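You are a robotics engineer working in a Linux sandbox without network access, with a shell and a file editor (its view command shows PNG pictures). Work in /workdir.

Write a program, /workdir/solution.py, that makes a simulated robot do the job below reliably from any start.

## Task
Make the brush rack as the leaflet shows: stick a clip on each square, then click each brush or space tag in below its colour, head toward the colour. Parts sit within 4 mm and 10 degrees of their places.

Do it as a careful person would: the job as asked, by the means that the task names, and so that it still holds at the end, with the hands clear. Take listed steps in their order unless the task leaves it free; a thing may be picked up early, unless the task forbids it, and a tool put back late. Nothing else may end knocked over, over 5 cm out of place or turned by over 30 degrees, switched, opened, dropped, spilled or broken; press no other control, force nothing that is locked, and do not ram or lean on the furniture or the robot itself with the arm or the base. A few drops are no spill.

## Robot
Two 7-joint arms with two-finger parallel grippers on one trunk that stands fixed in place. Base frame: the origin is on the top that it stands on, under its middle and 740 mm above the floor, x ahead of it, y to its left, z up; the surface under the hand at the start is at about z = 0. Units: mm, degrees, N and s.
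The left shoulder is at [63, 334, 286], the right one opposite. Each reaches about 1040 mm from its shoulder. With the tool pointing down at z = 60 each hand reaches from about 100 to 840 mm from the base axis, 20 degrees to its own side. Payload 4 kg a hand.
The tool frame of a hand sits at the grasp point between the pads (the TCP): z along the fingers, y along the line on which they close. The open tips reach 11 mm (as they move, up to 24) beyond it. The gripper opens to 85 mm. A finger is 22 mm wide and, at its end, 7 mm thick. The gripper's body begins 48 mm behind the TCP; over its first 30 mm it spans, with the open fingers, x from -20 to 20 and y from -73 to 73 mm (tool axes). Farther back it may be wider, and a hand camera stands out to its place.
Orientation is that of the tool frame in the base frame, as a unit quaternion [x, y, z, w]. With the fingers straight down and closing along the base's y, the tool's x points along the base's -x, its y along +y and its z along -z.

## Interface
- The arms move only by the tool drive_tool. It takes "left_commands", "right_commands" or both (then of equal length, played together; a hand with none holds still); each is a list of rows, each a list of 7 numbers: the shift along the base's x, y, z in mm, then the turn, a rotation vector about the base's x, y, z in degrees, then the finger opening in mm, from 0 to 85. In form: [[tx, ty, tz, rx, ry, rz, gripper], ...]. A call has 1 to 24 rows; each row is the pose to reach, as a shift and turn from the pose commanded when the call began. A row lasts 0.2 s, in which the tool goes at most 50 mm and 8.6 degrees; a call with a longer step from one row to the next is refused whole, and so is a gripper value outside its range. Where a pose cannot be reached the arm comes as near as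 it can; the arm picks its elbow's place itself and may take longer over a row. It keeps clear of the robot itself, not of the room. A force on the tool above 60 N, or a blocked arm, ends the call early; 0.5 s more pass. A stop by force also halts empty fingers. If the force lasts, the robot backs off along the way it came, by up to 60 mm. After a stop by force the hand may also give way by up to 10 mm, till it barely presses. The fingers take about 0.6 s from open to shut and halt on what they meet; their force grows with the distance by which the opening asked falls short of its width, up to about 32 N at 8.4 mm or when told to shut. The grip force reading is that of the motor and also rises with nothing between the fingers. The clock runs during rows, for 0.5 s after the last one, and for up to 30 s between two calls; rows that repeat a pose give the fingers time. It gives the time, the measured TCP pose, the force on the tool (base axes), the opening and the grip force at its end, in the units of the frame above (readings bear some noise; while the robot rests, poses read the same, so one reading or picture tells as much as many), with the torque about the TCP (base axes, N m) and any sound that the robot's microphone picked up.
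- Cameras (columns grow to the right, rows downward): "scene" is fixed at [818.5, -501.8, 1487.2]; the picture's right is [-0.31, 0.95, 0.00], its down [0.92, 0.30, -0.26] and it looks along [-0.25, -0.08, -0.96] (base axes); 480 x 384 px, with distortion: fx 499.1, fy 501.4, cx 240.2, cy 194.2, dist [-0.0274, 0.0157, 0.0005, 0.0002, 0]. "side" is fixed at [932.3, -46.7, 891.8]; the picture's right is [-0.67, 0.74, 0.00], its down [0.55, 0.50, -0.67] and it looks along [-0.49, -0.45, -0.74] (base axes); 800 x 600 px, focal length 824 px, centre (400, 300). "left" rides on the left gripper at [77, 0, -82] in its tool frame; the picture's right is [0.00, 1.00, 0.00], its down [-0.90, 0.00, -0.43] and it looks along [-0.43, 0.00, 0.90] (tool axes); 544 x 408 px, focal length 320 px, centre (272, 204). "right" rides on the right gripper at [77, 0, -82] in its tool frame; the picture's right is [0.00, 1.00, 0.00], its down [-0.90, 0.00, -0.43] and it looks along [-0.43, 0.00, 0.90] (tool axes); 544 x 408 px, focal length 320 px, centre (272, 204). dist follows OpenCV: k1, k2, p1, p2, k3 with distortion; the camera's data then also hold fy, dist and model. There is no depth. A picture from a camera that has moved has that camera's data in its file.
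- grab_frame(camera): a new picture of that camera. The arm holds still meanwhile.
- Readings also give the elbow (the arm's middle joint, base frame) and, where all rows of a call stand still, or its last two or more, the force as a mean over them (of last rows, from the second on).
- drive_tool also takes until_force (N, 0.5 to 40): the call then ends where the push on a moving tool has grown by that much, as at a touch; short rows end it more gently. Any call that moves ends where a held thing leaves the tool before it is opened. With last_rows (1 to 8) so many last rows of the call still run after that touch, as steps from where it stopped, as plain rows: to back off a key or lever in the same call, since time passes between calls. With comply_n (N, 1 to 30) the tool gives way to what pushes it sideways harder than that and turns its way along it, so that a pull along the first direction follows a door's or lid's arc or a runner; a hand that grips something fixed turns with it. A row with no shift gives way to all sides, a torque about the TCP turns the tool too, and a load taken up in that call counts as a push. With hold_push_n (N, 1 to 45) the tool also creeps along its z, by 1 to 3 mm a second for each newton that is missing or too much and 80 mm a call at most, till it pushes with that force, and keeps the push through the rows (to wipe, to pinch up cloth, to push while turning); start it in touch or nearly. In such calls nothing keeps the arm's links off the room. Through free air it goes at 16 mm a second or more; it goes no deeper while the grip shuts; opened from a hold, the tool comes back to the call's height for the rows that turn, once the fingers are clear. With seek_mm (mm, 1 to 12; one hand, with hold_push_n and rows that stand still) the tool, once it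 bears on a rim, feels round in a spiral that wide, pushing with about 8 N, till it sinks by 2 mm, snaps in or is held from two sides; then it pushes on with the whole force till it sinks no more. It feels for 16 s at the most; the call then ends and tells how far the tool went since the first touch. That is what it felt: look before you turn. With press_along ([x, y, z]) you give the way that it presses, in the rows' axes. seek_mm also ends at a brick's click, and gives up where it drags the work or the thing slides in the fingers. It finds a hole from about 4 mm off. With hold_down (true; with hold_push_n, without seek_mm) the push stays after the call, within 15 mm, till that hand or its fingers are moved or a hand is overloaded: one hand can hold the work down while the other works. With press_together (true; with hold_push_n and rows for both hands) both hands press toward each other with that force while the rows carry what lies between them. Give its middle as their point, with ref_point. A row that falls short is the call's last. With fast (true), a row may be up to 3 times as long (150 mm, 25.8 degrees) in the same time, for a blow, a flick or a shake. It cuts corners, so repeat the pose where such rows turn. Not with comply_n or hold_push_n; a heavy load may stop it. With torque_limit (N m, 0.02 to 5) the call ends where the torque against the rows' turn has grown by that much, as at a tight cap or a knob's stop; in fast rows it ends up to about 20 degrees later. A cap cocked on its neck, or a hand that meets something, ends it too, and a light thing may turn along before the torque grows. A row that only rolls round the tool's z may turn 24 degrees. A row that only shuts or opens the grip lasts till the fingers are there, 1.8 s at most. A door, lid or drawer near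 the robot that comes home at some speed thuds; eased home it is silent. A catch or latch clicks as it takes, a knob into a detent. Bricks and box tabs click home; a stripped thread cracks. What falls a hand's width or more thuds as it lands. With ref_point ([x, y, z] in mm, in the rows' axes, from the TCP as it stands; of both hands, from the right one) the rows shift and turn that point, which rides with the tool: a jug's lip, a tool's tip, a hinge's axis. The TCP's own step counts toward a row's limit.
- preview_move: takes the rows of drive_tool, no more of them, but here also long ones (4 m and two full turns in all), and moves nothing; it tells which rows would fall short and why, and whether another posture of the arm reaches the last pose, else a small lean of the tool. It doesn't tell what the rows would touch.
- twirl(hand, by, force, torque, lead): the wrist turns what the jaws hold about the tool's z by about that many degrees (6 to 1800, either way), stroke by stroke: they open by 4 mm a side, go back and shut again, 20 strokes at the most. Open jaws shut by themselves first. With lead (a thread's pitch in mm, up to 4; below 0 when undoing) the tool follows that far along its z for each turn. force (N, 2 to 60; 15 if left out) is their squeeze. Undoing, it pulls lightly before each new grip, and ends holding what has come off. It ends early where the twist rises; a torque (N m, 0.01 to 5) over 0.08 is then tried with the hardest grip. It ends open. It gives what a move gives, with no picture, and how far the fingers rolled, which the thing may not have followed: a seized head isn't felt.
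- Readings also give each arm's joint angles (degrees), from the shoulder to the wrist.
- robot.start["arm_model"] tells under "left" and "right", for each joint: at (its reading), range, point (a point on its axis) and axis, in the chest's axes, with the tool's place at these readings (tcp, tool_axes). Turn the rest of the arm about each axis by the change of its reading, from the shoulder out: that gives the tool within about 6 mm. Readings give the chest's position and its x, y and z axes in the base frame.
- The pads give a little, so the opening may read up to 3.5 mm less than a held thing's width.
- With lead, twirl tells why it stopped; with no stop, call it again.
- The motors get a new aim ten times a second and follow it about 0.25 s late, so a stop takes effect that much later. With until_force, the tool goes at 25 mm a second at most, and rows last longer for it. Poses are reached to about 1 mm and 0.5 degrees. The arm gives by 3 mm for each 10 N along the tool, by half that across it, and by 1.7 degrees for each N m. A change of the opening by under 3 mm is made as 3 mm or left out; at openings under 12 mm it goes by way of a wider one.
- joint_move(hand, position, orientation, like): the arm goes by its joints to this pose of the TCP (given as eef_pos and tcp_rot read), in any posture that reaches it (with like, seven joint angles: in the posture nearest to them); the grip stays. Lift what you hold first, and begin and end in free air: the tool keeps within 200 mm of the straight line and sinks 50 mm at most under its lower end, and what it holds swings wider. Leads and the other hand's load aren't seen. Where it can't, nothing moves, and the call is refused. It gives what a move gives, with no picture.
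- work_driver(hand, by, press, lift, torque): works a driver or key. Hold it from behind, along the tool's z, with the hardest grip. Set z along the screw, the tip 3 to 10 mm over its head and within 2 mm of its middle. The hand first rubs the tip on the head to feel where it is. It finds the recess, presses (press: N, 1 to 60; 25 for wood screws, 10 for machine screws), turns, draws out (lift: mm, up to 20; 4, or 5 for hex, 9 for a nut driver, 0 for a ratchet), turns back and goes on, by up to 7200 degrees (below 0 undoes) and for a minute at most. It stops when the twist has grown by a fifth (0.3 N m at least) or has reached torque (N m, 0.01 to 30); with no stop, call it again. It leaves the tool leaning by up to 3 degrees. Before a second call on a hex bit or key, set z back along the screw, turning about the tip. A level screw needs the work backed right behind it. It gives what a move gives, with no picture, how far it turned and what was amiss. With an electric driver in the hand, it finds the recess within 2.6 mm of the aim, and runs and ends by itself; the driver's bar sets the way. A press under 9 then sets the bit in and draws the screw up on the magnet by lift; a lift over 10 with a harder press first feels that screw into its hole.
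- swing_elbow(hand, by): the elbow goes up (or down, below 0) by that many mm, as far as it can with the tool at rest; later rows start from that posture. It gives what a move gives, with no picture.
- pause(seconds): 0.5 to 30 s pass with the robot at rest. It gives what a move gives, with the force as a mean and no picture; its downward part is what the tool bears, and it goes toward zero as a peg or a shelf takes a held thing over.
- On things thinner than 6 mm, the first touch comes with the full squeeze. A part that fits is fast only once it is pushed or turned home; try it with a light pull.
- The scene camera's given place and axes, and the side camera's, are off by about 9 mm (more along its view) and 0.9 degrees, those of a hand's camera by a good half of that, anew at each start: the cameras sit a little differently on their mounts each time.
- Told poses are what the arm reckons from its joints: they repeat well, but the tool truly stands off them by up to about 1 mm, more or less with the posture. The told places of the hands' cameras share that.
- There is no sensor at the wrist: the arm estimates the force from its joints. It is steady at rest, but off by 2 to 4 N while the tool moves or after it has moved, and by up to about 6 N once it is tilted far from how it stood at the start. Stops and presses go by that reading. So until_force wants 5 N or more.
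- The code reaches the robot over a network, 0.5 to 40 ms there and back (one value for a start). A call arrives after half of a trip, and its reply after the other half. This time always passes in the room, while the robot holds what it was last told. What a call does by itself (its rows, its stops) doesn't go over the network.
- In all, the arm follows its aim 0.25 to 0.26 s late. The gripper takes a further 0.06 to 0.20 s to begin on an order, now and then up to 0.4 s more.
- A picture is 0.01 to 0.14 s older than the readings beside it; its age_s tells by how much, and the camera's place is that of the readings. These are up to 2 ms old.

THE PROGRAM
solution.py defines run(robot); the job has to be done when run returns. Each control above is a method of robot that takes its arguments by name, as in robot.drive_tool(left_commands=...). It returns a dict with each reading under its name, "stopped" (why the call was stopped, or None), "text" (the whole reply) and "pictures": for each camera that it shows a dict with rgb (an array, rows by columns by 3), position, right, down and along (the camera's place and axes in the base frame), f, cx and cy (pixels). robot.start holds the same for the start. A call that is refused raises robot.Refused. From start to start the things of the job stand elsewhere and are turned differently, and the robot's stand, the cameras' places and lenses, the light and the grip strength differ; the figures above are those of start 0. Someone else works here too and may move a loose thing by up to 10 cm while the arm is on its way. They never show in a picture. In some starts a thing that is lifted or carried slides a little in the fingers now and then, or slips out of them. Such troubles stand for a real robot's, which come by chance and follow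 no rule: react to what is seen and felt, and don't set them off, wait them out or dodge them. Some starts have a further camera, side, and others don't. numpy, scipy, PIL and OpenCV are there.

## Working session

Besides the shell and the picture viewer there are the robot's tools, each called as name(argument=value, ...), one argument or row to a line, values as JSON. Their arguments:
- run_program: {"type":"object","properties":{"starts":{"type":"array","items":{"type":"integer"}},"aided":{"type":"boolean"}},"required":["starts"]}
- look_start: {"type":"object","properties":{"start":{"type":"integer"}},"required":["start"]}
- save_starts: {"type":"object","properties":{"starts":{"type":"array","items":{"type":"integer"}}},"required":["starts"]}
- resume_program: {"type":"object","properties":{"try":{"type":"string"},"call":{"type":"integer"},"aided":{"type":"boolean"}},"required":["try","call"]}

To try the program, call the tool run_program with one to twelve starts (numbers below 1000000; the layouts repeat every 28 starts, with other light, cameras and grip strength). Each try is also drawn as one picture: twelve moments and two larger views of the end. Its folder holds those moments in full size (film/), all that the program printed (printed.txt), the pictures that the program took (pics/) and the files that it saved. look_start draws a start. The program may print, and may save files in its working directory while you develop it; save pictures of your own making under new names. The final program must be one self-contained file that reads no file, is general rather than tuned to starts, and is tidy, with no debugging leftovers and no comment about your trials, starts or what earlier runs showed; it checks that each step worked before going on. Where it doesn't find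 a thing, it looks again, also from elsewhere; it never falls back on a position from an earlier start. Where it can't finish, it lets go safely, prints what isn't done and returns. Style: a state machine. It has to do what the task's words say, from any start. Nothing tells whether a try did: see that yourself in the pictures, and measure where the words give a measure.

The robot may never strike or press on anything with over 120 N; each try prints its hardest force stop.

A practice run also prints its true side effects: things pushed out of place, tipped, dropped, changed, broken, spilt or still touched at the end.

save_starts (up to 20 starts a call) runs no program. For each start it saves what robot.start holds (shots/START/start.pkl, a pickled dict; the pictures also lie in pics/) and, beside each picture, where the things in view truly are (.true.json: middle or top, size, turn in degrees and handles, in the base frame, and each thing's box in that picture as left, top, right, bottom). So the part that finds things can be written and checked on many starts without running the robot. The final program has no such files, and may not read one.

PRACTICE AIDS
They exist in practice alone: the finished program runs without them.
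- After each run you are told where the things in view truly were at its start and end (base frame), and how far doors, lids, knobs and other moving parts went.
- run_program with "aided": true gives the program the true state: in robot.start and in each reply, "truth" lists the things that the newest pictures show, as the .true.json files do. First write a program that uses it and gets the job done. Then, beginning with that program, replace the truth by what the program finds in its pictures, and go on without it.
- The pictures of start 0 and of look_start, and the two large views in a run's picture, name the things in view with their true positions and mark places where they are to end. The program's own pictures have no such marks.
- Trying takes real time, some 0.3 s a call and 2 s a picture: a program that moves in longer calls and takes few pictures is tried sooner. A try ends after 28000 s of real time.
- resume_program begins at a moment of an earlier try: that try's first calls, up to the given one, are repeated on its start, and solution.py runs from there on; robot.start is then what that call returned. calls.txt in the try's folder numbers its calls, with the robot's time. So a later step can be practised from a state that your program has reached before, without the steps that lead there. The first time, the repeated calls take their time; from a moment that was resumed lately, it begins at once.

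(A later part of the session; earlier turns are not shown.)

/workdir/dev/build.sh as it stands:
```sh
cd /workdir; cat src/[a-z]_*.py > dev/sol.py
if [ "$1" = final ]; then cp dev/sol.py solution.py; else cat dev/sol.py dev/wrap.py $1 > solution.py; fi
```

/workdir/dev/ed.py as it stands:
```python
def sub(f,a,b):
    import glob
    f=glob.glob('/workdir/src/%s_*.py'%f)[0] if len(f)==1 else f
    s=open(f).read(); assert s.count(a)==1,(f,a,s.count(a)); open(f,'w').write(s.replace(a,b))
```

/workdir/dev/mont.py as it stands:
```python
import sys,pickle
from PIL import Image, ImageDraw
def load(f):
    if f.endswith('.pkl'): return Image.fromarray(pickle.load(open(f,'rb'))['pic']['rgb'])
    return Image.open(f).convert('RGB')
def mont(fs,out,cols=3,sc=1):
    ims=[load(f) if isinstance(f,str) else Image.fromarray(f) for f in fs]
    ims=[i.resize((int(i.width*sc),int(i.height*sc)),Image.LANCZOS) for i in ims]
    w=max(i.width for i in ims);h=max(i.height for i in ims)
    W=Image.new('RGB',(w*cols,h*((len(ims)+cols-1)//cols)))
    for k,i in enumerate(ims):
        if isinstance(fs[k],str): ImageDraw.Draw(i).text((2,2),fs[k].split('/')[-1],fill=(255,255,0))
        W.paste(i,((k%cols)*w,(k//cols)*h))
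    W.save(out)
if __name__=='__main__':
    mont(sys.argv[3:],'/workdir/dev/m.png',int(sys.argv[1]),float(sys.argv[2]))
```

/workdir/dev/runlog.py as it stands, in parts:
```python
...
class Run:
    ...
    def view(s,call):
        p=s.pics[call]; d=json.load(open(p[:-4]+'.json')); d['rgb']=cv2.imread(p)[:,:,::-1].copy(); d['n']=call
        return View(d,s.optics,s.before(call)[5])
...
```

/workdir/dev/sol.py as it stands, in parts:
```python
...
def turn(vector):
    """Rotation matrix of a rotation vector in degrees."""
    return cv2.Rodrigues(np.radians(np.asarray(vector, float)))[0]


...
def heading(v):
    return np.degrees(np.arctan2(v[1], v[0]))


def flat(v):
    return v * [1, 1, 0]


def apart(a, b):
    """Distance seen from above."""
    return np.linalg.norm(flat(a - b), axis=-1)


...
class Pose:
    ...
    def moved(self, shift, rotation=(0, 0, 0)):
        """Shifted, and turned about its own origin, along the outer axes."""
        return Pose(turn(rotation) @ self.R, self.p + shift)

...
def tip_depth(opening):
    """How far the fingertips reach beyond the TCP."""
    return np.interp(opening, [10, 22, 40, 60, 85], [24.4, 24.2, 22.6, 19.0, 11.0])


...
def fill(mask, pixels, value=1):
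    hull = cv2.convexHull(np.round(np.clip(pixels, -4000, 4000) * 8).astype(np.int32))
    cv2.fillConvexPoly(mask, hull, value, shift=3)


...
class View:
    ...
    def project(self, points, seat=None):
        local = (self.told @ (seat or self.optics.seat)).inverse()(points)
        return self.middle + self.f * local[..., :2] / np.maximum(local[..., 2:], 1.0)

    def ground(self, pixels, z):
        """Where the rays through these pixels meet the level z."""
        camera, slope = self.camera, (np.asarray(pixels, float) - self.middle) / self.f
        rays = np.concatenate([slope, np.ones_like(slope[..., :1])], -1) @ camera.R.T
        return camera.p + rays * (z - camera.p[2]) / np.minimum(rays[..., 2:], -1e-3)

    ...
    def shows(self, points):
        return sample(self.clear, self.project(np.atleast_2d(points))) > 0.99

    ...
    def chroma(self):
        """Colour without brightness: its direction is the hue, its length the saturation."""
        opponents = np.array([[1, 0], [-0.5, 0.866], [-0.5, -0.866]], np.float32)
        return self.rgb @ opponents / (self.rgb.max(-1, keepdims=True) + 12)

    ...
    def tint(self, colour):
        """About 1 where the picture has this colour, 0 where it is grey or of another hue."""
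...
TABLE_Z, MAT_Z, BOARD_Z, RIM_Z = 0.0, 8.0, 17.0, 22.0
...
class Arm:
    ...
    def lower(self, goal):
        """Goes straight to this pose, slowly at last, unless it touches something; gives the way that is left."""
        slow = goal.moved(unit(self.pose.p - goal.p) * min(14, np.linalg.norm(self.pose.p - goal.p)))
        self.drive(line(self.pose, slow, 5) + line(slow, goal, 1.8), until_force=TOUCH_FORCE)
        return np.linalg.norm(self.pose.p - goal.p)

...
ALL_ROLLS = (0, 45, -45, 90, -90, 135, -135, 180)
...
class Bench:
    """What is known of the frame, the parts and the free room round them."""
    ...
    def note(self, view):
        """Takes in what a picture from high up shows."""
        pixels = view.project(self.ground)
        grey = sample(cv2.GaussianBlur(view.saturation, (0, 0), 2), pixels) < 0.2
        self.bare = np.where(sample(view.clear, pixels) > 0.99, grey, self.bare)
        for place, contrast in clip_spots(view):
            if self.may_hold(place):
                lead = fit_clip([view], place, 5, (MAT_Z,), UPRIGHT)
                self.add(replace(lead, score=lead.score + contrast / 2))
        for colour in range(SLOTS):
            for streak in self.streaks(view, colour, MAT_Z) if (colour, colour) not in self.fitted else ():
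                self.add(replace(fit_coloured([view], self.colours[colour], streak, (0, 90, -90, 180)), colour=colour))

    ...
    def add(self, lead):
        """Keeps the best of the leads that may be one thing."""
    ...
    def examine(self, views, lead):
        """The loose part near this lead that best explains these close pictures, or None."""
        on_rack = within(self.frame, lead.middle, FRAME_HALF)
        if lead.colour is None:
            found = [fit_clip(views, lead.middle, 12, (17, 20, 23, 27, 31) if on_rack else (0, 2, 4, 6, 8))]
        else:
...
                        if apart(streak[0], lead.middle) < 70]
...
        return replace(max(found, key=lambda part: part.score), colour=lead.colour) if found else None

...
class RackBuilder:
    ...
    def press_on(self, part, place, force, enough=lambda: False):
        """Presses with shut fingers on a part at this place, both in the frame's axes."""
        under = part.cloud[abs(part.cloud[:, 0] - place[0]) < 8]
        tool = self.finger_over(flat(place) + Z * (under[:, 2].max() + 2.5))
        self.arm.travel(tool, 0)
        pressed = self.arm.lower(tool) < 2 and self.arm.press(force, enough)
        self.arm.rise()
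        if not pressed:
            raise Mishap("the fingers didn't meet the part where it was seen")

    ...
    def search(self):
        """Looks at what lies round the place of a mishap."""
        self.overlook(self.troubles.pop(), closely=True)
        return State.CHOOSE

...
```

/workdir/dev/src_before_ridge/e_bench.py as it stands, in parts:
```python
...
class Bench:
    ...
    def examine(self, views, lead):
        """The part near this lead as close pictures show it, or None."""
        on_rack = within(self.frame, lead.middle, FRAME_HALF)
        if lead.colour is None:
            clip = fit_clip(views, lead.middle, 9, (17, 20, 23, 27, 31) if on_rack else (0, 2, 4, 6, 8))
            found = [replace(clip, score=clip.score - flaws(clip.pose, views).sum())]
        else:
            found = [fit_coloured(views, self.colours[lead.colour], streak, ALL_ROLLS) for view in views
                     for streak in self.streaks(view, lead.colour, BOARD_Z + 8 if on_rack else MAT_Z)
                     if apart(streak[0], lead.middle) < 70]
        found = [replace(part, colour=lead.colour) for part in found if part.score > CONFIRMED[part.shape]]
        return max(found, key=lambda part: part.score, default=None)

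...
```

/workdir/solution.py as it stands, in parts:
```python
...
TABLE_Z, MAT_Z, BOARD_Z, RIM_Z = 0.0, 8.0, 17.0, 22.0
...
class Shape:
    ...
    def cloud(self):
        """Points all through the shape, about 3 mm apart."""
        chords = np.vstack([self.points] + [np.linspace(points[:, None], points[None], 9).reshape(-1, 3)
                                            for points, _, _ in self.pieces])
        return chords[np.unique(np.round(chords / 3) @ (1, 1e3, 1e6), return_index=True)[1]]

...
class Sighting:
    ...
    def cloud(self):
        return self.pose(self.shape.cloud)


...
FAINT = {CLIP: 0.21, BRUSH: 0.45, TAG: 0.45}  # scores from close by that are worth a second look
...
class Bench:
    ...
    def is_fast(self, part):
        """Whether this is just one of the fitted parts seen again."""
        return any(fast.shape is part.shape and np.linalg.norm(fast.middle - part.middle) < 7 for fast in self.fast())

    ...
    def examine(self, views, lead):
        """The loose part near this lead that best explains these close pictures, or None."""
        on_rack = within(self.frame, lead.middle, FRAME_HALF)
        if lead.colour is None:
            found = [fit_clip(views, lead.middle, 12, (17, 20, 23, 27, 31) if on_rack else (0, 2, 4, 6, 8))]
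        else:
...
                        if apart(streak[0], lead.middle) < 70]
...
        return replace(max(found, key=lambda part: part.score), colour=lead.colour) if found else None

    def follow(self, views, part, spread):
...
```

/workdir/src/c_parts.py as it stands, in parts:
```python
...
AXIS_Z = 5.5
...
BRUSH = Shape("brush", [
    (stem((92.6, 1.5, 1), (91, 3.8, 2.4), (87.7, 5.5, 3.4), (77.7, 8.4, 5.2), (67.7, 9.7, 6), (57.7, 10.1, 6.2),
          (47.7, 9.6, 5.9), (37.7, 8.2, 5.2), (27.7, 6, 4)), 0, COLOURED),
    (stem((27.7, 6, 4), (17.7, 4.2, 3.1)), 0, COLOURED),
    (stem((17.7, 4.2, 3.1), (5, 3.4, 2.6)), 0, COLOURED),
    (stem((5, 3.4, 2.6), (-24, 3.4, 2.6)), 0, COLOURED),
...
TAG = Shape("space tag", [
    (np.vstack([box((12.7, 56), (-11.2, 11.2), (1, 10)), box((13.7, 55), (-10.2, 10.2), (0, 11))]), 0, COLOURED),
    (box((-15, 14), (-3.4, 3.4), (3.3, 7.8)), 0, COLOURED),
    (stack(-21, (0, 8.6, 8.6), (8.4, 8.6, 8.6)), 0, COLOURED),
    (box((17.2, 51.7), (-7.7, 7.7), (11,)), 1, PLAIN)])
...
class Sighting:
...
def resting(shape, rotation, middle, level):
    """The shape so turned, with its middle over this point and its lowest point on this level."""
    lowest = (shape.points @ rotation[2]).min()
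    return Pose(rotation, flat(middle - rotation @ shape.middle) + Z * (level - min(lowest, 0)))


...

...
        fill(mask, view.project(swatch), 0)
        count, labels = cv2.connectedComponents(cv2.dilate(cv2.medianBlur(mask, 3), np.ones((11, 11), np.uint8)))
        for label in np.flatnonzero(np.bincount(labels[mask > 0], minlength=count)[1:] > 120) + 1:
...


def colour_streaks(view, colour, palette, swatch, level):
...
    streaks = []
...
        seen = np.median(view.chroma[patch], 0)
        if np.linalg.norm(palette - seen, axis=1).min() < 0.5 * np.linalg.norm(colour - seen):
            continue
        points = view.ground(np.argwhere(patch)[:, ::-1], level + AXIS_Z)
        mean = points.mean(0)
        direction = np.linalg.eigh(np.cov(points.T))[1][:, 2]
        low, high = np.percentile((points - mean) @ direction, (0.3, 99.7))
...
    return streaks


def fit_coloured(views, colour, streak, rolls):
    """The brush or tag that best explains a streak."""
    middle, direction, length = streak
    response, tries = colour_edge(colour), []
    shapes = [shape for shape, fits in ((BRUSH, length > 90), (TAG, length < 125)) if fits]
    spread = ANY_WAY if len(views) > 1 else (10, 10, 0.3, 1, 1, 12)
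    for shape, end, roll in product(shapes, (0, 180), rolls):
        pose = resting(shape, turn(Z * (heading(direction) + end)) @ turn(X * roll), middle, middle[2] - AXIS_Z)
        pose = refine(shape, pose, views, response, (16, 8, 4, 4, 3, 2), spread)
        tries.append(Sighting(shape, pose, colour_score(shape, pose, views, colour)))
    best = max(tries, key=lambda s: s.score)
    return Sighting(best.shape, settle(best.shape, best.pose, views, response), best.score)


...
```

View /workdir/dev/m.png

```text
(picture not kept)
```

```bash
cd /workdir/dev && python - <<'E'
from ed import sub
s=open('/workdir/src/c_parts.py').read()
a=s.index('def colour_streaks'); b=s.index('def fit_coloured')
sub('c',s[a:b],'''def colour_patches(view, colour, swatch):
    """The patches of this colour other than its swatch: its deep ones too, which stand apart from shaded wood."""
    for depth in (0.62, 0.8):
        mask = ((view.tint(colour) > depth) & (view.clear > 0)).astype(np.uint8)
        fill(mask, view.project(swatch), 0)
        count, labels = cv2.connectedComponents(cv2.dilate(cv2.medianBlur(mask, 3), np.ones((11, 11), np.uint8)))
        for label in np.flatnonzero(np.bincount(labels[mask > 0], minlength=count)[1:] > 120) + 1:
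            yield (labels == label) & (mask > 0)


def colour_streaks(view, colour, palette, swatch, level):
    """Middle, direction and length of each long patch of this colour of the palette."""
    streaks = []
    for patch in colour_patches(view, colour, swatch):
        seen = np.median(view.chroma[patch], 0)
        if np.linalg.norm(palette - seen, axis=1).min() < 0.5 * np.linalg.norm(colour - seen):
            continue
        points = view.ground(np.argwhere(patch)[:, ::-1], level + AXIS_Z)
        mean = points.mean(0)
        direction = np.linalg.eigh(np.cov(points.T))[1][:, 2]
        low, high = np.percentile((points - mean) @ direction, (0.3, 99.7))
        middle = mean + direction * (low + high) / 2
        if 45 < high - low < 230 and all(apart(middle, other) > 6 for other, _, _ in streaks):
            streaks.append((middle, direction, high - low))
    return streaks


''')
sub('e','''            found = [fit_coloured(views, self.colours[lead.colour], streak, ALL_ROLLS) for view in views
                     for streak in self.streaks(view, lead.colour, BOARD_Z + 8 if on_rack else MAT_Z)
                     if apart(streak[0], lead.middle) < 70]
''','''            level = BOARD_Z + 8 if on_rack else MAT_Z
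            streaks = [(flat(lead.middle) + Z * (level + AXIS_Z), lead.pose.R @ X, np.ptp(lead.shape.points[:, 0]))]
            streaks += [streak for view in views for streak in self.streaks(view, lead.colour, level)
                        if apart(streak[0], lead.middle) < 70]
            found = [fit_coloured(views, self.colours[lead.colour], streak, ALL_ROLLS) for streak in streaks]
''')
E
cd /workdir; sh dev/build.sh; cd dev; cat > t41.py <<'E'
from runlog import *
import time
from multiprocessing import Pool
def bench(R):
    b=Bench(R.frame,R.colours,Pose(*R.log['leaflet'])); b.home=R.home; return b
def job(d):
    n,st=d.split('/')[-1].split('_start'); R=Run(int(n),st); B=bench(R)
    txt=open(d+'/printed.txt').read(); ts=[]; same=0
    for m in re.finditer(r'#(\d+) t\d+ INSPECT \((\d), \d\)\n(?:     #.*\n)*     lead (\w+)[ \w]* at \[(.*?)\] head (\S+) tilt \S+ z (\S+) s (\S+) -> (.*?) ?(\|.*)?\n#(\d+)',txt):
        a,b=int(m[1]),int(m[10]); ks=[k for k in R.pics if a<k<=b][:2]
        if len(ks)<2: continue
        shape=BRUSH if m[3]=='brush' else TAG; xy=np.array([*map(float,m[4].split()),10])
        lead=Sighting(shape,resting(shape,turn(Z*float(m[5])),xy,8),1,int(m[2])); t=time.time()
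        p=B.examine([R.view(k) for k in ks],lead); ts.append(time.time()-t)
        old=re.search(r'at \[(.*?)\].* s (\S+)',m[8])
        if (not old and (not p or p.score<0.55)) or (old and p and apart(np.array([*map(float,old[1].split()),0]),p.middle)<1.2): same+=1; continue
        print(n,st,a,'col',m[2],'old',m[8],'=> new',p and '%s %s head %.0f tilt %.0f z %.1f s %.2f'%(p.shape.name,p.middle[:2],heading(p.pose.R@X),p.pose.tilt,p.pose.p[2],p.score),m[9],flush=True)
    print(n,st,'same',same,'time mean %.1f max %.1f'%(np.mean(ts),max(ts)),flush=True)
if __name__=='__main__':
    cv2.setNumThreads(1)
    Pool(2).map(job,['/workdir/runs/'+a for a in sys.argv[1:]],1)
E
time timeout 570 python t41.py 051_start114 050_start114 051_start49 051_start195
```

```text
050 114 663 col 1 old brush at [ 549.1 -351.3] head -88 tilt 56 z 5.4 s 0.57 => new space tag [ 562.28 -292.36] head -93 tilt 0 z 0.0 s 0.80 | true tag [563.0, -291.0, 6.0] yaw -3.0 tilt 0
051 114 682 col 1 old None => new space tag [ 562.2  -292.36] head -93 tilt 0 z 0.0 s 0.80 | true tag [563.0, -291.0, 6.0] yaw -3.0 tilt 0
050 114 674 col 1 old None => new space tag [ 562.41 -292.6 ] head -93 tilt 0 z 0.0 s 0.78 | true tag [563.0, -291.0, 6.0] yaw -3.0 tilt 0
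051 114 703 col 1 old None => new space tag [  477.1  -1123.71] head 85 tilt 163 z 22.6 s 0.56 | true tag [522.0, -942.0, 14.0] yaw -28.0 tilt 0
051 114 736 col 1 old None => new space tag [ 562.28 -292.68] head -93 tilt 0 z 0.0 s 0.80 | true tag [563.0, -291.0, 6.0] yaw -3.0 tilt 0
050 114 695 col 1 old None => new space tag [ 562.45 -292.58] head -93 tilt 0 z 0.0 s 0.79 | true tag [563.0, -291.0, 6.0] yaw -3.0 tilt 0
051 114 748 col 1 old space tag at [ 565.2 -297.7] head -91 tilt 33 z 4.1 s 0.60 => new space tag [ 561.91 -292.66] head -93 tilt 0 z 0.0 s 0.77 | true tag [563.0, -291.0, 6.0] yaw -3.0 tilt 0
050 114 714 col 1 old None => new space tag [  476.62 -1124.01] head 86 tilt 163 z 23.5 s 0.56 | true tag [522.0, -942.0, 14.0] yaw -28.0 tilt 0
051 114 763 col 1 old None => new space tag [ 562.01 -292.65] head -93 tilt 0 z 0.0 s 0.79 | true tag [563.0, -291.0, 6.0] yaw -3.0 tilt 0
051 114 772 col 1 old space tag at [ 565.  -296.4] head -92 tilt 4 z 3.7 s 0.68 => new space tag [ 562.11 -292.75] head -93 tilt 0 z 0.0 s 0.78 | true tag [563.0, -291.0, 6.0] yaw -3.0 tilt 0
050 114 same 15 time mean 1.2 max 1.9
051 114 788 col 1 old None => new space tag [ 562.42 -292.47] head -93 tilt 0 z 0.0 s 0.80 | true tag [563.0, -291.0, 6.0] yaw -3.0 tilt 0
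051 114 820 col 1 old None => new space tag [  250.74 -1081.43] head 179 tilt 60 z -2.3 s 0.62 | true clip [311.0, -808.0, 24.0] yaw -90.0 tilt 0
051 114 859 col 1 old space tag at [ 570.8 -309.9] head 94 tilt 174 z 23.5 s 0.57 => new space tag [ 562.33 -292.42] head -93 tilt 0 z 0.0 s 0.82 | true tag [563.0, -291.0, 6.0] yaw -3.0 tilt 0
051 114 873 col 1 old None => new space tag [ 562.55 -292.47] head -93 tilt 0 z 0.0 s 0.82 | true tag [563.0, -291.0, 6.0] yaw -3.0 tilt 0
051 114 899 col 1 old None => new space tag [  476.64 -1091.9 ] head -178 tilt 176 z 10.2 s 0.59 | true tag [522.0, -942.0, 14.0] yaw -28.0 tilt 0
051 114 same 16 time mean 1.1 max 2.1
051 195 same 16 time mean 0.9 max 1.3
051 49 937 col 1 old None => new space tag [ 478.36 -347.26] head 83 tilt 0 z 8.0 s 1.00 | true tag [478.0, -348.0, 14.0] yaw 173.0 tilt 0
051 49 same 22 time mean 1.2 max 2.1
real	0m51.409s
user	1m34.222s
sys	0m0.239s
```

```bash
cd /workdir && grep -B3 -A2 "stopped in row" runs/051_start49/printed.txt | sed 's/stopped in row \([0-9]*\) (right hand).*F \[/stop \1 F [/' | grep -vE "^--|RECOVER|SEARCH" | cut -c1-215 | tail -52; sed -n 5,22p runs/051_start195/printed.txt | cut -c1-200
```

```text
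#376 t591 GRASP (7, None)
     hold 0 rough [-31.  66.   0.  47.   5.  81.  16.] room 21 lean 15 askew [0.  0.1] w 9.9 pred [ 558.1 -661.5   68.4] 21 | true clip [558.0, -662.0, 68.0] yaw 166.0 tilt 22
#383 t607 SET_ASIDE (7, None)
     #386 ["stop 16 F [0.0, -0.2, 1.6] w 9.9 [468.5, -396.5, 37.7]
#388 t619 INSPECT (7, None)
     lead clip at [ 477.5 -399. ] head -105 tilt 0 z 9.1 s 1.00 -> clip at [ 477.9 -398.5] head 75 tilt 0 z 8.0 s 0.49 | true clip [478.0, -399.0, 15.0] yaw 165.0 tilt 0
#468 t776 SET_ASIDE (0, 0)
     #470 SLID [ 1.5 -0.2 -2.9] tilt 30 -> 26 w 19.4
     #471 SLID [  0.8  -0.7 -13.4] tilt 26 -> 6 w 19.4
     #471 ["stop 13 F [0.8, -0.6, 1.0] w 19.4 [460.9, -400.7, 44.2]
#477 t793 INSPECT (0, 0)
#482 t801 GRASP (0, 0)
     hold 0 rough [-10.  37.   0. 114.  -0.  30. 115.] room 43 lean 0 askew [-0.   2.2] w 19.4 pred [ 467.4 -428.7   71.5] 5 | true brush [467.0, -430.0, 77.0] yaw -165.0 tilt 5
#488 t823 SET_ASIDE (0, 0)
     #490 ["stop 15 F [0.2, 0.3, 1.0] w 19.4 [460.1, -398.5, 41.8]
#492 t830 INSPECT (0, 0)
     lead brush at [ 468.4 -428.9] head 105 tilt 0 z 16.9 s 1.00 -> brush at [ 468.6 -429.1] head 105 tilt 6 z 12.3 s 0.94 | true brush [469.0, -431.0, 25.0] yaw -165.0 tilt 5
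#497 t844 GRASP (0, 0)
     hold 1 rough [-20.  41.   0. 105.   0.  34. -55.] room 37 lean 0 askew [0.  2.5] w 22.8 pred [ 468.6 -428.8   71.9] 5 | true brush [469.0, -430.0, 77.0] yaw -166.0 tilt 5
#503 t867 SET_ASIDE (0, 0)
     #506 ["stop 16 F [0.8, 0.1, -0.5] w 22.8 [464.6, -405.4, 41.2]
#508 t884 INSPECT (0, 0)
     lead brush at [ 478.6 -458.9] head -75 tilt 0 z 13.5 s 1.00 -> brush at [ 478.  -462.7] head -74 tilt 0 z 8.0 s 0.95 | true brush [478.0, -463.0, 20.0] yaw 16.0 tilt 0
#689 t1203 INSPECT (5, 5)
     lead brush at [ 427.8 -389.4] head 0 tilt 65 z 20.7 s 1.00 -> brush at [ 427.4 -397.2] head -5 tilt 0 z 8.0 s 0.97 | true brush [427.0, -398.0, 20.0] yaw 85.0 tilt 0
#696 t1215 GRASP (5, 5)
     #700 ["stop 16 F [-1.0, -0.4, 0.6] w 31.5 [457.0, -399.9, 40.6]
     hold 0 direct [-10.  37.   0. 115.   0.  28.   5.] room 43 lean 0 askew [ 0. -0.] w 31.5 pred [ 427.4 -397.5   20.9] 0 | true brush [427.0, -398.0, 20.0] yaw 85.0 tilt 0
grasp, the brush or tag of square 6: the fingers met something on their way down
#704 t1229 INSPECT (5, 5)
     lead brush at [ 427.6 -397.1] head -5 tilt 0 z 8.0 s 0.95 -> brush at [ 427.6 -397.4] head -5 tilt 0 z 8.0 s 0.98 | true brush [427.0, -398.0, 20.0] yaw 85.0 tilt 0
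#708 t1237 GRASP (5, 5)
     #712 ["stop 15 F [-0.1, 1.1, -0.7] w 31.2 [457.4, -399.7, 40.8]
     hold 0 direct [-10.  37.   0. 115.   0.  28.   5.] room 43 lean 0 askew [ 0. -0.] w 31.2 pred [ 427.7 -397.3   21.3] 0 | true brush [427.0, -398.0, 20.0] yaw 85.0 tilt 0
grasp, the brush or tag of square 6: the fingers met something on their way down
#781 t1368 GRASP (6, 6)
     hold 0 rough [ -2.  31.   0. 134.   1.  20.   3.] room 47 lean 5 askew [-0. -0.] w 19.4 pred [ 300.3 -340.6   66.8] 0 | true brush [300.0, -341.0, 73.0] yaw 93.0 tilt 0
#787 t1382 SET_ASIDE (6, 6)
     #789 ["stop 15 F [0.2, -0.3, 0.2] w 19.4 [463.3, -393.6, 42.4]
#791 t1390 INSPECT (6, 6)
     lead brush at [ 438.2 -379.1] head -30 tilt 0 z 16.5 s 1.00 -> brush at [ 437.  -380.5] head -30 tilt 0 z 8.0 s 0.93 | true brush [437.0, -381.0, 20.0] yaw 60.0 tilt 0
#797 t1401 GRASP (6, 6)
     #802 ["stop 15 F [0.1, 0.4, 1.6] w 32.3 [462.6, -395.6, 40.7]
     hold 0 direct [ -9.  38.   0. 114.  -0.  29. 159.] room 43 lean 0 askew [0. 0.] w 32.3 pred [ 436.9 -380.7   21.2] 0 | true brush [437.0, -381.0, 20.0] yaw 60.0 tilt 0
grasp, the brush or tag of square 7: the fingers met something on their way down
#807 t1426 INSPECT (6, 6)
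     lead brush at [ 437.  -380.1] head -30 tilt 4 z 8.3 s 0.91 -> brush at [ 436.4 -380.8] head -30 tilt 0 z 8.0 s 0.92 | true brush [437.0, -381.0, 20.0] yaw 60.0 tilt 0
#811 t1433 GRASP (6, 6)
     #815 ["stop 14 F [0.4, 0.4, 0.6] w 31.5 [462.6, -395.6, 40.8]
     hold 0 direct [ -9.  38.   0. 114.   0.  29. -21.] room 43 lean 0 askew [-0. -0.] w 31.5 pred [ 436.9 -380.7   21.3] 0 | true brush [437.0, -381.0, 20.0] yaw 60.0 tilt 0
grasp, the brush or tag of square 7: the fingers met something on their way down
#29 t63 INSPECT (0, None)
     lead clip at [ 513.1 -396.7] head 127 tilt 0 z 8.0 s 0.60 -> clip at [ 513.5 -397.1] head -53 tilt 0 z 8.0 s 0.48 | true clip [514.0, -396.0, 15.0] yaw -142.0 tilt 0
#33 t71 GRASP (0, None)
     hold 0 direct [ -8.  41.   0. 104.   0.  35.  46.] room 109 lean 0 askew [0. 0.] w 10.1 pred [ 513.5 -397.1   64.8] 0 | true clip [514.0, -397.0, 66.0] yaw -142.0 tilt 0
#39 t81 PLACE (0, None)
#48 t95 FASTEN (0, None)
     #51 verify FAILED clip at [ 309.5 -809.4] head 178 tilt 0 z 17.0 s 1.00
fasten, the clip of square 1: the part doesn't lie in its place
#51 t97 RECOVER (0, None)
#51 t97 SEARCH (0, None)
#58 t108 INSPECT (0, None)
     lead clip at [ 309.5 -809.4] head 178 tilt 0 z 17.0 s 1.00 -> clip at [ 309.3 -809.5] head 179 tilt 8 z 17.6 s 0.38 | true clip [310.0, -809.0, 24.0] yaw 90.0 tilt 0
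#63 t131 GRASP (0, None)
     hold 0 rough [-64.  50.   0.  80.  -3.  55. -25.] room 75 lean 5 askew [0.1 1.5] w 10.1 pred [ 309.2 -809.6   66.1] 7 | true clip [309.0, -809.0, 67.0] yaw 90.0 tilt 0
#69 t145 SET_ASIDE (0, None)
#73 t156 INSPECT (0, None)
     lead clip at [ 491.5 -800.8] head -90 tilt 0 z 8.0 s 1.00 -> clip at [ 491.1 -801. ] head 90 tilt 0 z 8.0 s 0.39 | true clip [492.0, -801.0, 15.0] yaw -180.0 tilt 0
#78 t164 GRASP (0, None)
```

```bash
cd /workdir && python - <<'E'
import glob,re,numpy as np
rows=[]
for d in sorted(sum((glob.glob('runs/%03d_*'%n) for n in (36,37,40,41,49,50,51)),[])):
    for m in re.finditer(r'#(\d+) t\d+ INSPECT \((\d), \d\)\n.*-> (brush|space tag) at \[(.*?)\] head (\S+) tilt (\S+) z \S+ s (\S+) \| true \w+ \[(.*?)\]',open(d+'/printed.txt').read()):
        p=np.array([*map(float,m[4].split())]); t=np.array([*map(float,m[8].split(','))])[:2]
        rows.append((float(m[7]),d[5:],m[1],m[2],m[3],m[6],round(np.linalg.norm(p-t),1)))
print(len(rows))
for r in sorted(rows)[:32]: print(r)
E
cd dev; python runlog.py 51 49 689 712 4 0.6
```

```text
967
(0.54, '050_start114', '684', '1', 'space tag', '0', np.float64(1.5))
(0.55, '049_start197', '960', '1', 'brush', '71', np.float64(236.8))
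(0.57, '050_start114', '663', '1', 'brush', '56', np.float64(61.9))
(0.57, '051_start114', '859', '1', 'space tag', '174', np.float64(20.4))
(0.58, '050_start114', '680', '1', 'brush', '59', np.float64(61.0))
(0.6, '049_start197', '976', '1', 'brush', '164', np.float64(226.4))
(0.6, '051_start114', '748', '1', 'space tag', '33', np.float64(7.1))
(0.62, '050_start195', '316', '0', 'brush', '1', np.float64(1.7))
(0.63, '036_start8', '438', '2', 'brush', '91', np.float64(4.9))
(0.63, '049_start197', '965', '1', 'brush', '79', np.float64(253.5))
(0.66, '036_start14', '714', '1', 'space tag', '0', np.float64(0.5))
(0.68, '036_start14', '778', '4', 'space tag', '0', np.float64(0.9))
(0.68, '051_start114', '772', '1', 'space tag', '4', np.float64(5.8))
(0.69, '036_start19', '675', '1', 'space tag', '0', np.float64(0.7))
(0.69, '036_start19', '733', '4', 'space tag', '0', np.float64(0.2))
(0.69, '037_start1', '692', '4', 'space tag', '0', np.float64(0.1))
(0.69, '037_start1', '703', '4', 'space tag', '0', np.float64(0.2))
(0.7, '036_start23', '651', '1', 'space tag', '0', np.float64(0.3))
(0.71, '036_start24', '714', '1', 'space tag', '0', np.float64(0.6))
(0.72, '036_start23', '708', '4', 'space tag', '0', np.float64(0.6))
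(0.72, '036_start8', '716', '1', 'space tag', '10', np.float64(0.7))
(0.73, '036_start8', '732', '1', 'space tag', '0', np.float64(0.7))
(0.73, '041_start54', '722', '7', 'brush', '0', np.float64(141.3))
(0.73, '050_start114', '669', '1', 'space tag', '0', np.float64(1.5))
(0.74, '036_start14', '759', '4', 'space tag', '0', np.float64(0.9))
(0.74, '036_start24', '618', '6', 'brush', '0', np.float64(0.8))
(0.74, '049_start195', '993', '3', 'brush', '0', np.float64(2.1))
(0.76, '036_start14', '429', '0', 'brush', '0', np.float64(1.2))
(0.76, '036_start22', '669', '1', 'space tag', '30', np.float64(0.2))
(0.76, '036_start24', '459', '2', 'brush', '0', np.float64(0.5))
(0.77, '037_start1', '635', '1', 'space tag', '0', np.float64(0.7))
(0.77, '037_start2', '637', '1', 'space tag', '0', np.float64(1.7))
```

View /workdir/dev/m.png

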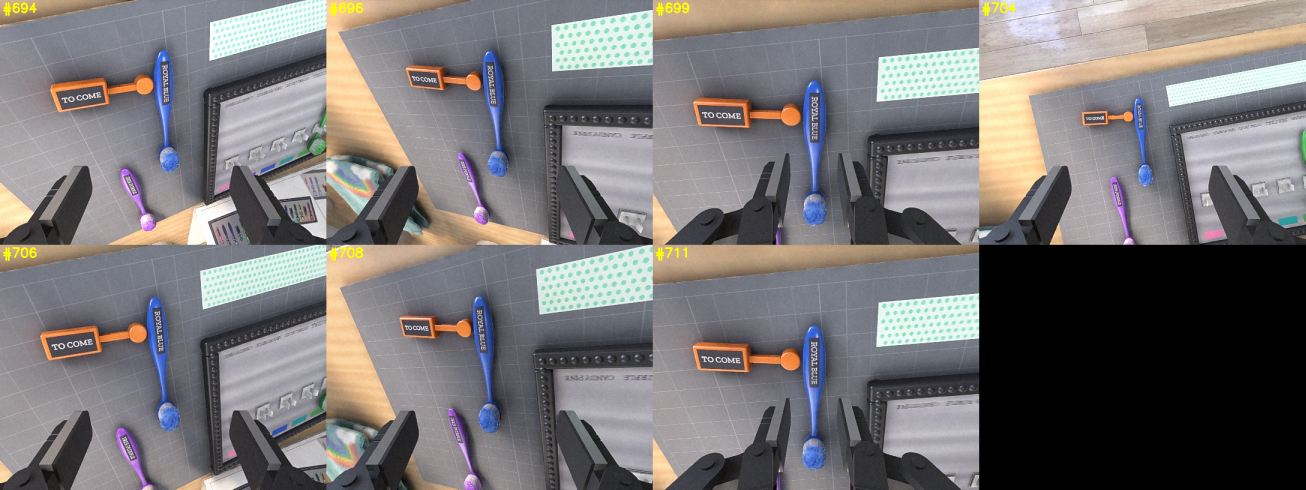

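```bash
cd /workdir/dev && python - <<'E'
from ed import sub
sub('e','''            level = BOARD_Z + 8 if on_rack else MAT_Z
            streaks = [(flat(lead.middle) + Z * (level + AXIS_Z), lead.pose.R @ X, np.ptp(lead.shape.points[:, 0]))]
            streaks += [streak for view in views for streak in self.streaks(view, lead.colour, level)
                        if apart(streak[0], lead.middle) < 70]
            found = [fit_coloured(views, self.colours[lead.colour], streak, ALL_ROLLS) for streak in streaks]
''','''            found = [fit_coloured(views, self.colours[lead.colour], streak, ALL_ROLLS) for view in views
                     for streak in self.streaks(view, lead.colour, BOARD_Z + 8 if on_rack else MAT_Z)
                     if apart(streak[0], lead.middle) < 70]
''')
sub('e','''        """Takes in what a picture from high up shows."""
''','''        """Takes in what a picture from high up shows; older sightings there count less, as things may be moved."""
        for lead in self.leads:
            if lead.colour is not None and view.shows(lead.cloud).mean() > 0.95:
                lead.score *= 0.8
''')
sub('g','''        arm.lower(tool)
        self.bench.add(replace(self.part''','''        if arm.lower(tool) > 2:
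            self.troubles.append(arm.pose(Z * tip_depth(arm.width)))
        self.bench.add(replace(self.part''')
E
cd /workdir; sh dev/build.sh; cd dev; time timeout 570 python t41.py 051_start114 050_start114 051_start49 049_start197; grep -A3 "^#937" ../runs/051_start49/printed.txt | cut -c1-200
```

```text
050 114 663 col 1 old brush at [ 549.1 -351.3] head -88 tilt 56 z 5.4 s 0.57 => new space tag [ 562.28 -292.36] head -93 tilt 0 z 0.0 s 0.80 | true tag [563.0, -291.0, 6.0] yaw -3.0 tilt 0
051 114 682 col 1 old None => new space tag [ 562.2  -292.37] head -93 tilt 0 z 0.0 s 0.80 | true tag [563.0, -291.0, 6.0] yaw -3.0 tilt 0
050 114 674 col 1 old None => new space tag [ 562.41 -292.6 ] head -93 tilt 0 z 0.0 s 0.77 | true tag [563.0, -291.0, 6.0] yaw -3.0 tilt 0
051 114 736 col 1 old None => new space tag [ 562.28 -292.68] head -93 tilt 0 z 0.0 s 0.80 | true tag [563.0, -291.0, 6.0] yaw -3.0 tilt 0
051 114 748 col 1 old space tag at [ 565.2 -297.7] head -91 tilt 33 z 4.1 s 0.60 => new space tag [ 561.91 -292.66] head -93 tilt 0 z 0.0 s 0.77 | true tag [563.0, -291.0, 6.0] yaw -3.0 tilt 0
050 114 695 col 1 old None => new space tag [ 562.45 -292.58] head -93 tilt 0 z 0.0 s 0.79 | true tag [563.0, -291.0, 6.0] yaw -3.0 tilt 0
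051 114 763 col 1 old None => new space tag [ 562.02 -292.65] head -93 tilt 0 z 0.0 s 0.79 | true tag [563.0, -291.0, 6.0] yaw -3.0 tilt 0
051 114 772 col 1 old space tag at [ 565.  -296.4] head -92 tilt 4 z 3.7 s 0.68 => new space tag [ 562.11 -292.75] head -93 tilt 0 z 0.0 s 0.78 | true tag [563.0, -291.0, 6.0] yaw -3.0 tilt 0
051 114 788 col 1 old None => new space tag [ 562.41 -292.47] head -93 tilt 0 z 0.0 s 0.80 | true tag [563.0, -291.0, 6.0] yaw -3.0 tilt 0
050 114 same 16 time mean 0.9 max 1.7
051 114 820 col 1 old None => new space tag [  250.74 -1081.43] head 179 tilt 60 z -2.3 s 0.62 | true clip [311.0, -808.0, 24.0] yaw -90.0 tilt 0
051 114 859 col 1 old space tag at [ 570.8 -309.9] head 94 tilt 174 z 23.5 s 0.57 => new space tag [ 562.33 -292.42] head -93 tilt 0 z 0.0 s 0.82 | true tag [563.0, -291.0, 6.0] yaw -3.0 tilt 0
051 114 873 col 1 old None => new space tag [ 562.55 -292.47] head -93 tilt 0 z 0.0 s 0.82 | true tag [563.0, -291.0, 6.0] yaw -3.0 tilt 0
051 114 899 col 1 old None => new space tag [  433.74 -1085.  ] head -179 tilt 86 z 2.4 s 0.57 | true tag [522.0, -942.0, 14.0] yaw -28.0 tilt 0
051 114 same 17 time mean 0.8 max 1.7
049 197 923 col 1 old None => new space tag [ 508.22 -299.64] head 37 tilt 0 z 8.0 s 0.93 | true tag [509.0, -299.0, 14.0] yaw 128.0 tilt 0
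049 197 965 col 1 old brush at [ 581.2 -571.7] head -92 tilt 79 z -7.2 s 0.63 => new brush [ 580.19 -578.83] head -92 tilt 75 z -9.2 s 0.63 | true brush [328.0, -584.0, 29.0] yaw 90.0 tilt 0
049 197 976 col 1 old brush at [ 589.6 -510.6] head 92 tilt 164 z 18.0 s 0.60 => new brush [ 580.54 -512.59] head -89 tilt 74 z -11.8 s 0.60 | true tag [509.0, -299.0, 14.0] yaw 128.0 tilt 0
049 197 same 14 time mean 0.7 max 2.1
051 49 937 col 1 old None => new space tag [ 478.36 -347.26] head 83 tilt 0 z 8.0 s 1.00 | true tag [478.0, -348.0, 14.0] yaw 173.0 tilt 0
051 49 same 22 time mean 1.0 max 2.2
#937 t1669 INSPECT (1, 1)
     lead space tag at [ 463.3 -310.1] head 50 tilt 0 z 8.0 s 0.99 -> None | true tag [478.0, -348.0, 14.0] yaw 173.0 tilt 0
#942 t1678 INSPECT (1, 1)
     lead space tag at [ 478.4 -347.3] head 83 tilt 0 z 8.0 s 1.00 -> space tag at [ 478.4 -347.4] head 83 tilt 0 z 8.0 s 1.00 | true tag [478.0, -348.0, 14.0] yaw 173.0 tilt 0
real	0m42.447s
user	1m15.694s
sys	0m0.198s
```

```bash
cd /workdir/dev && python - <<'E'
from ed import sub
sub('e','''        found = [part for part in found if part.score > FAINT[part.shape] and not self.is_fast(part)]
''','''        found = [part for part in found if part.score > FAINT[part.shape] and not self.is_fast(part)
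                 and part.cloud[:, 2].min() > TABLE_Z - 7]
''')
E
cd /workdir; sh dev/build.sh final; awk 'length>120' solution.py; python -c "import solution"; python -m pyflakes solution.py 2>&1 | head; grep -nE "truth|open\(|pickle|imwrite" solution.py; wc solution.py
```

```text
python3.13: No module named pyflakes
 1718 10139 83177 solution.py
```

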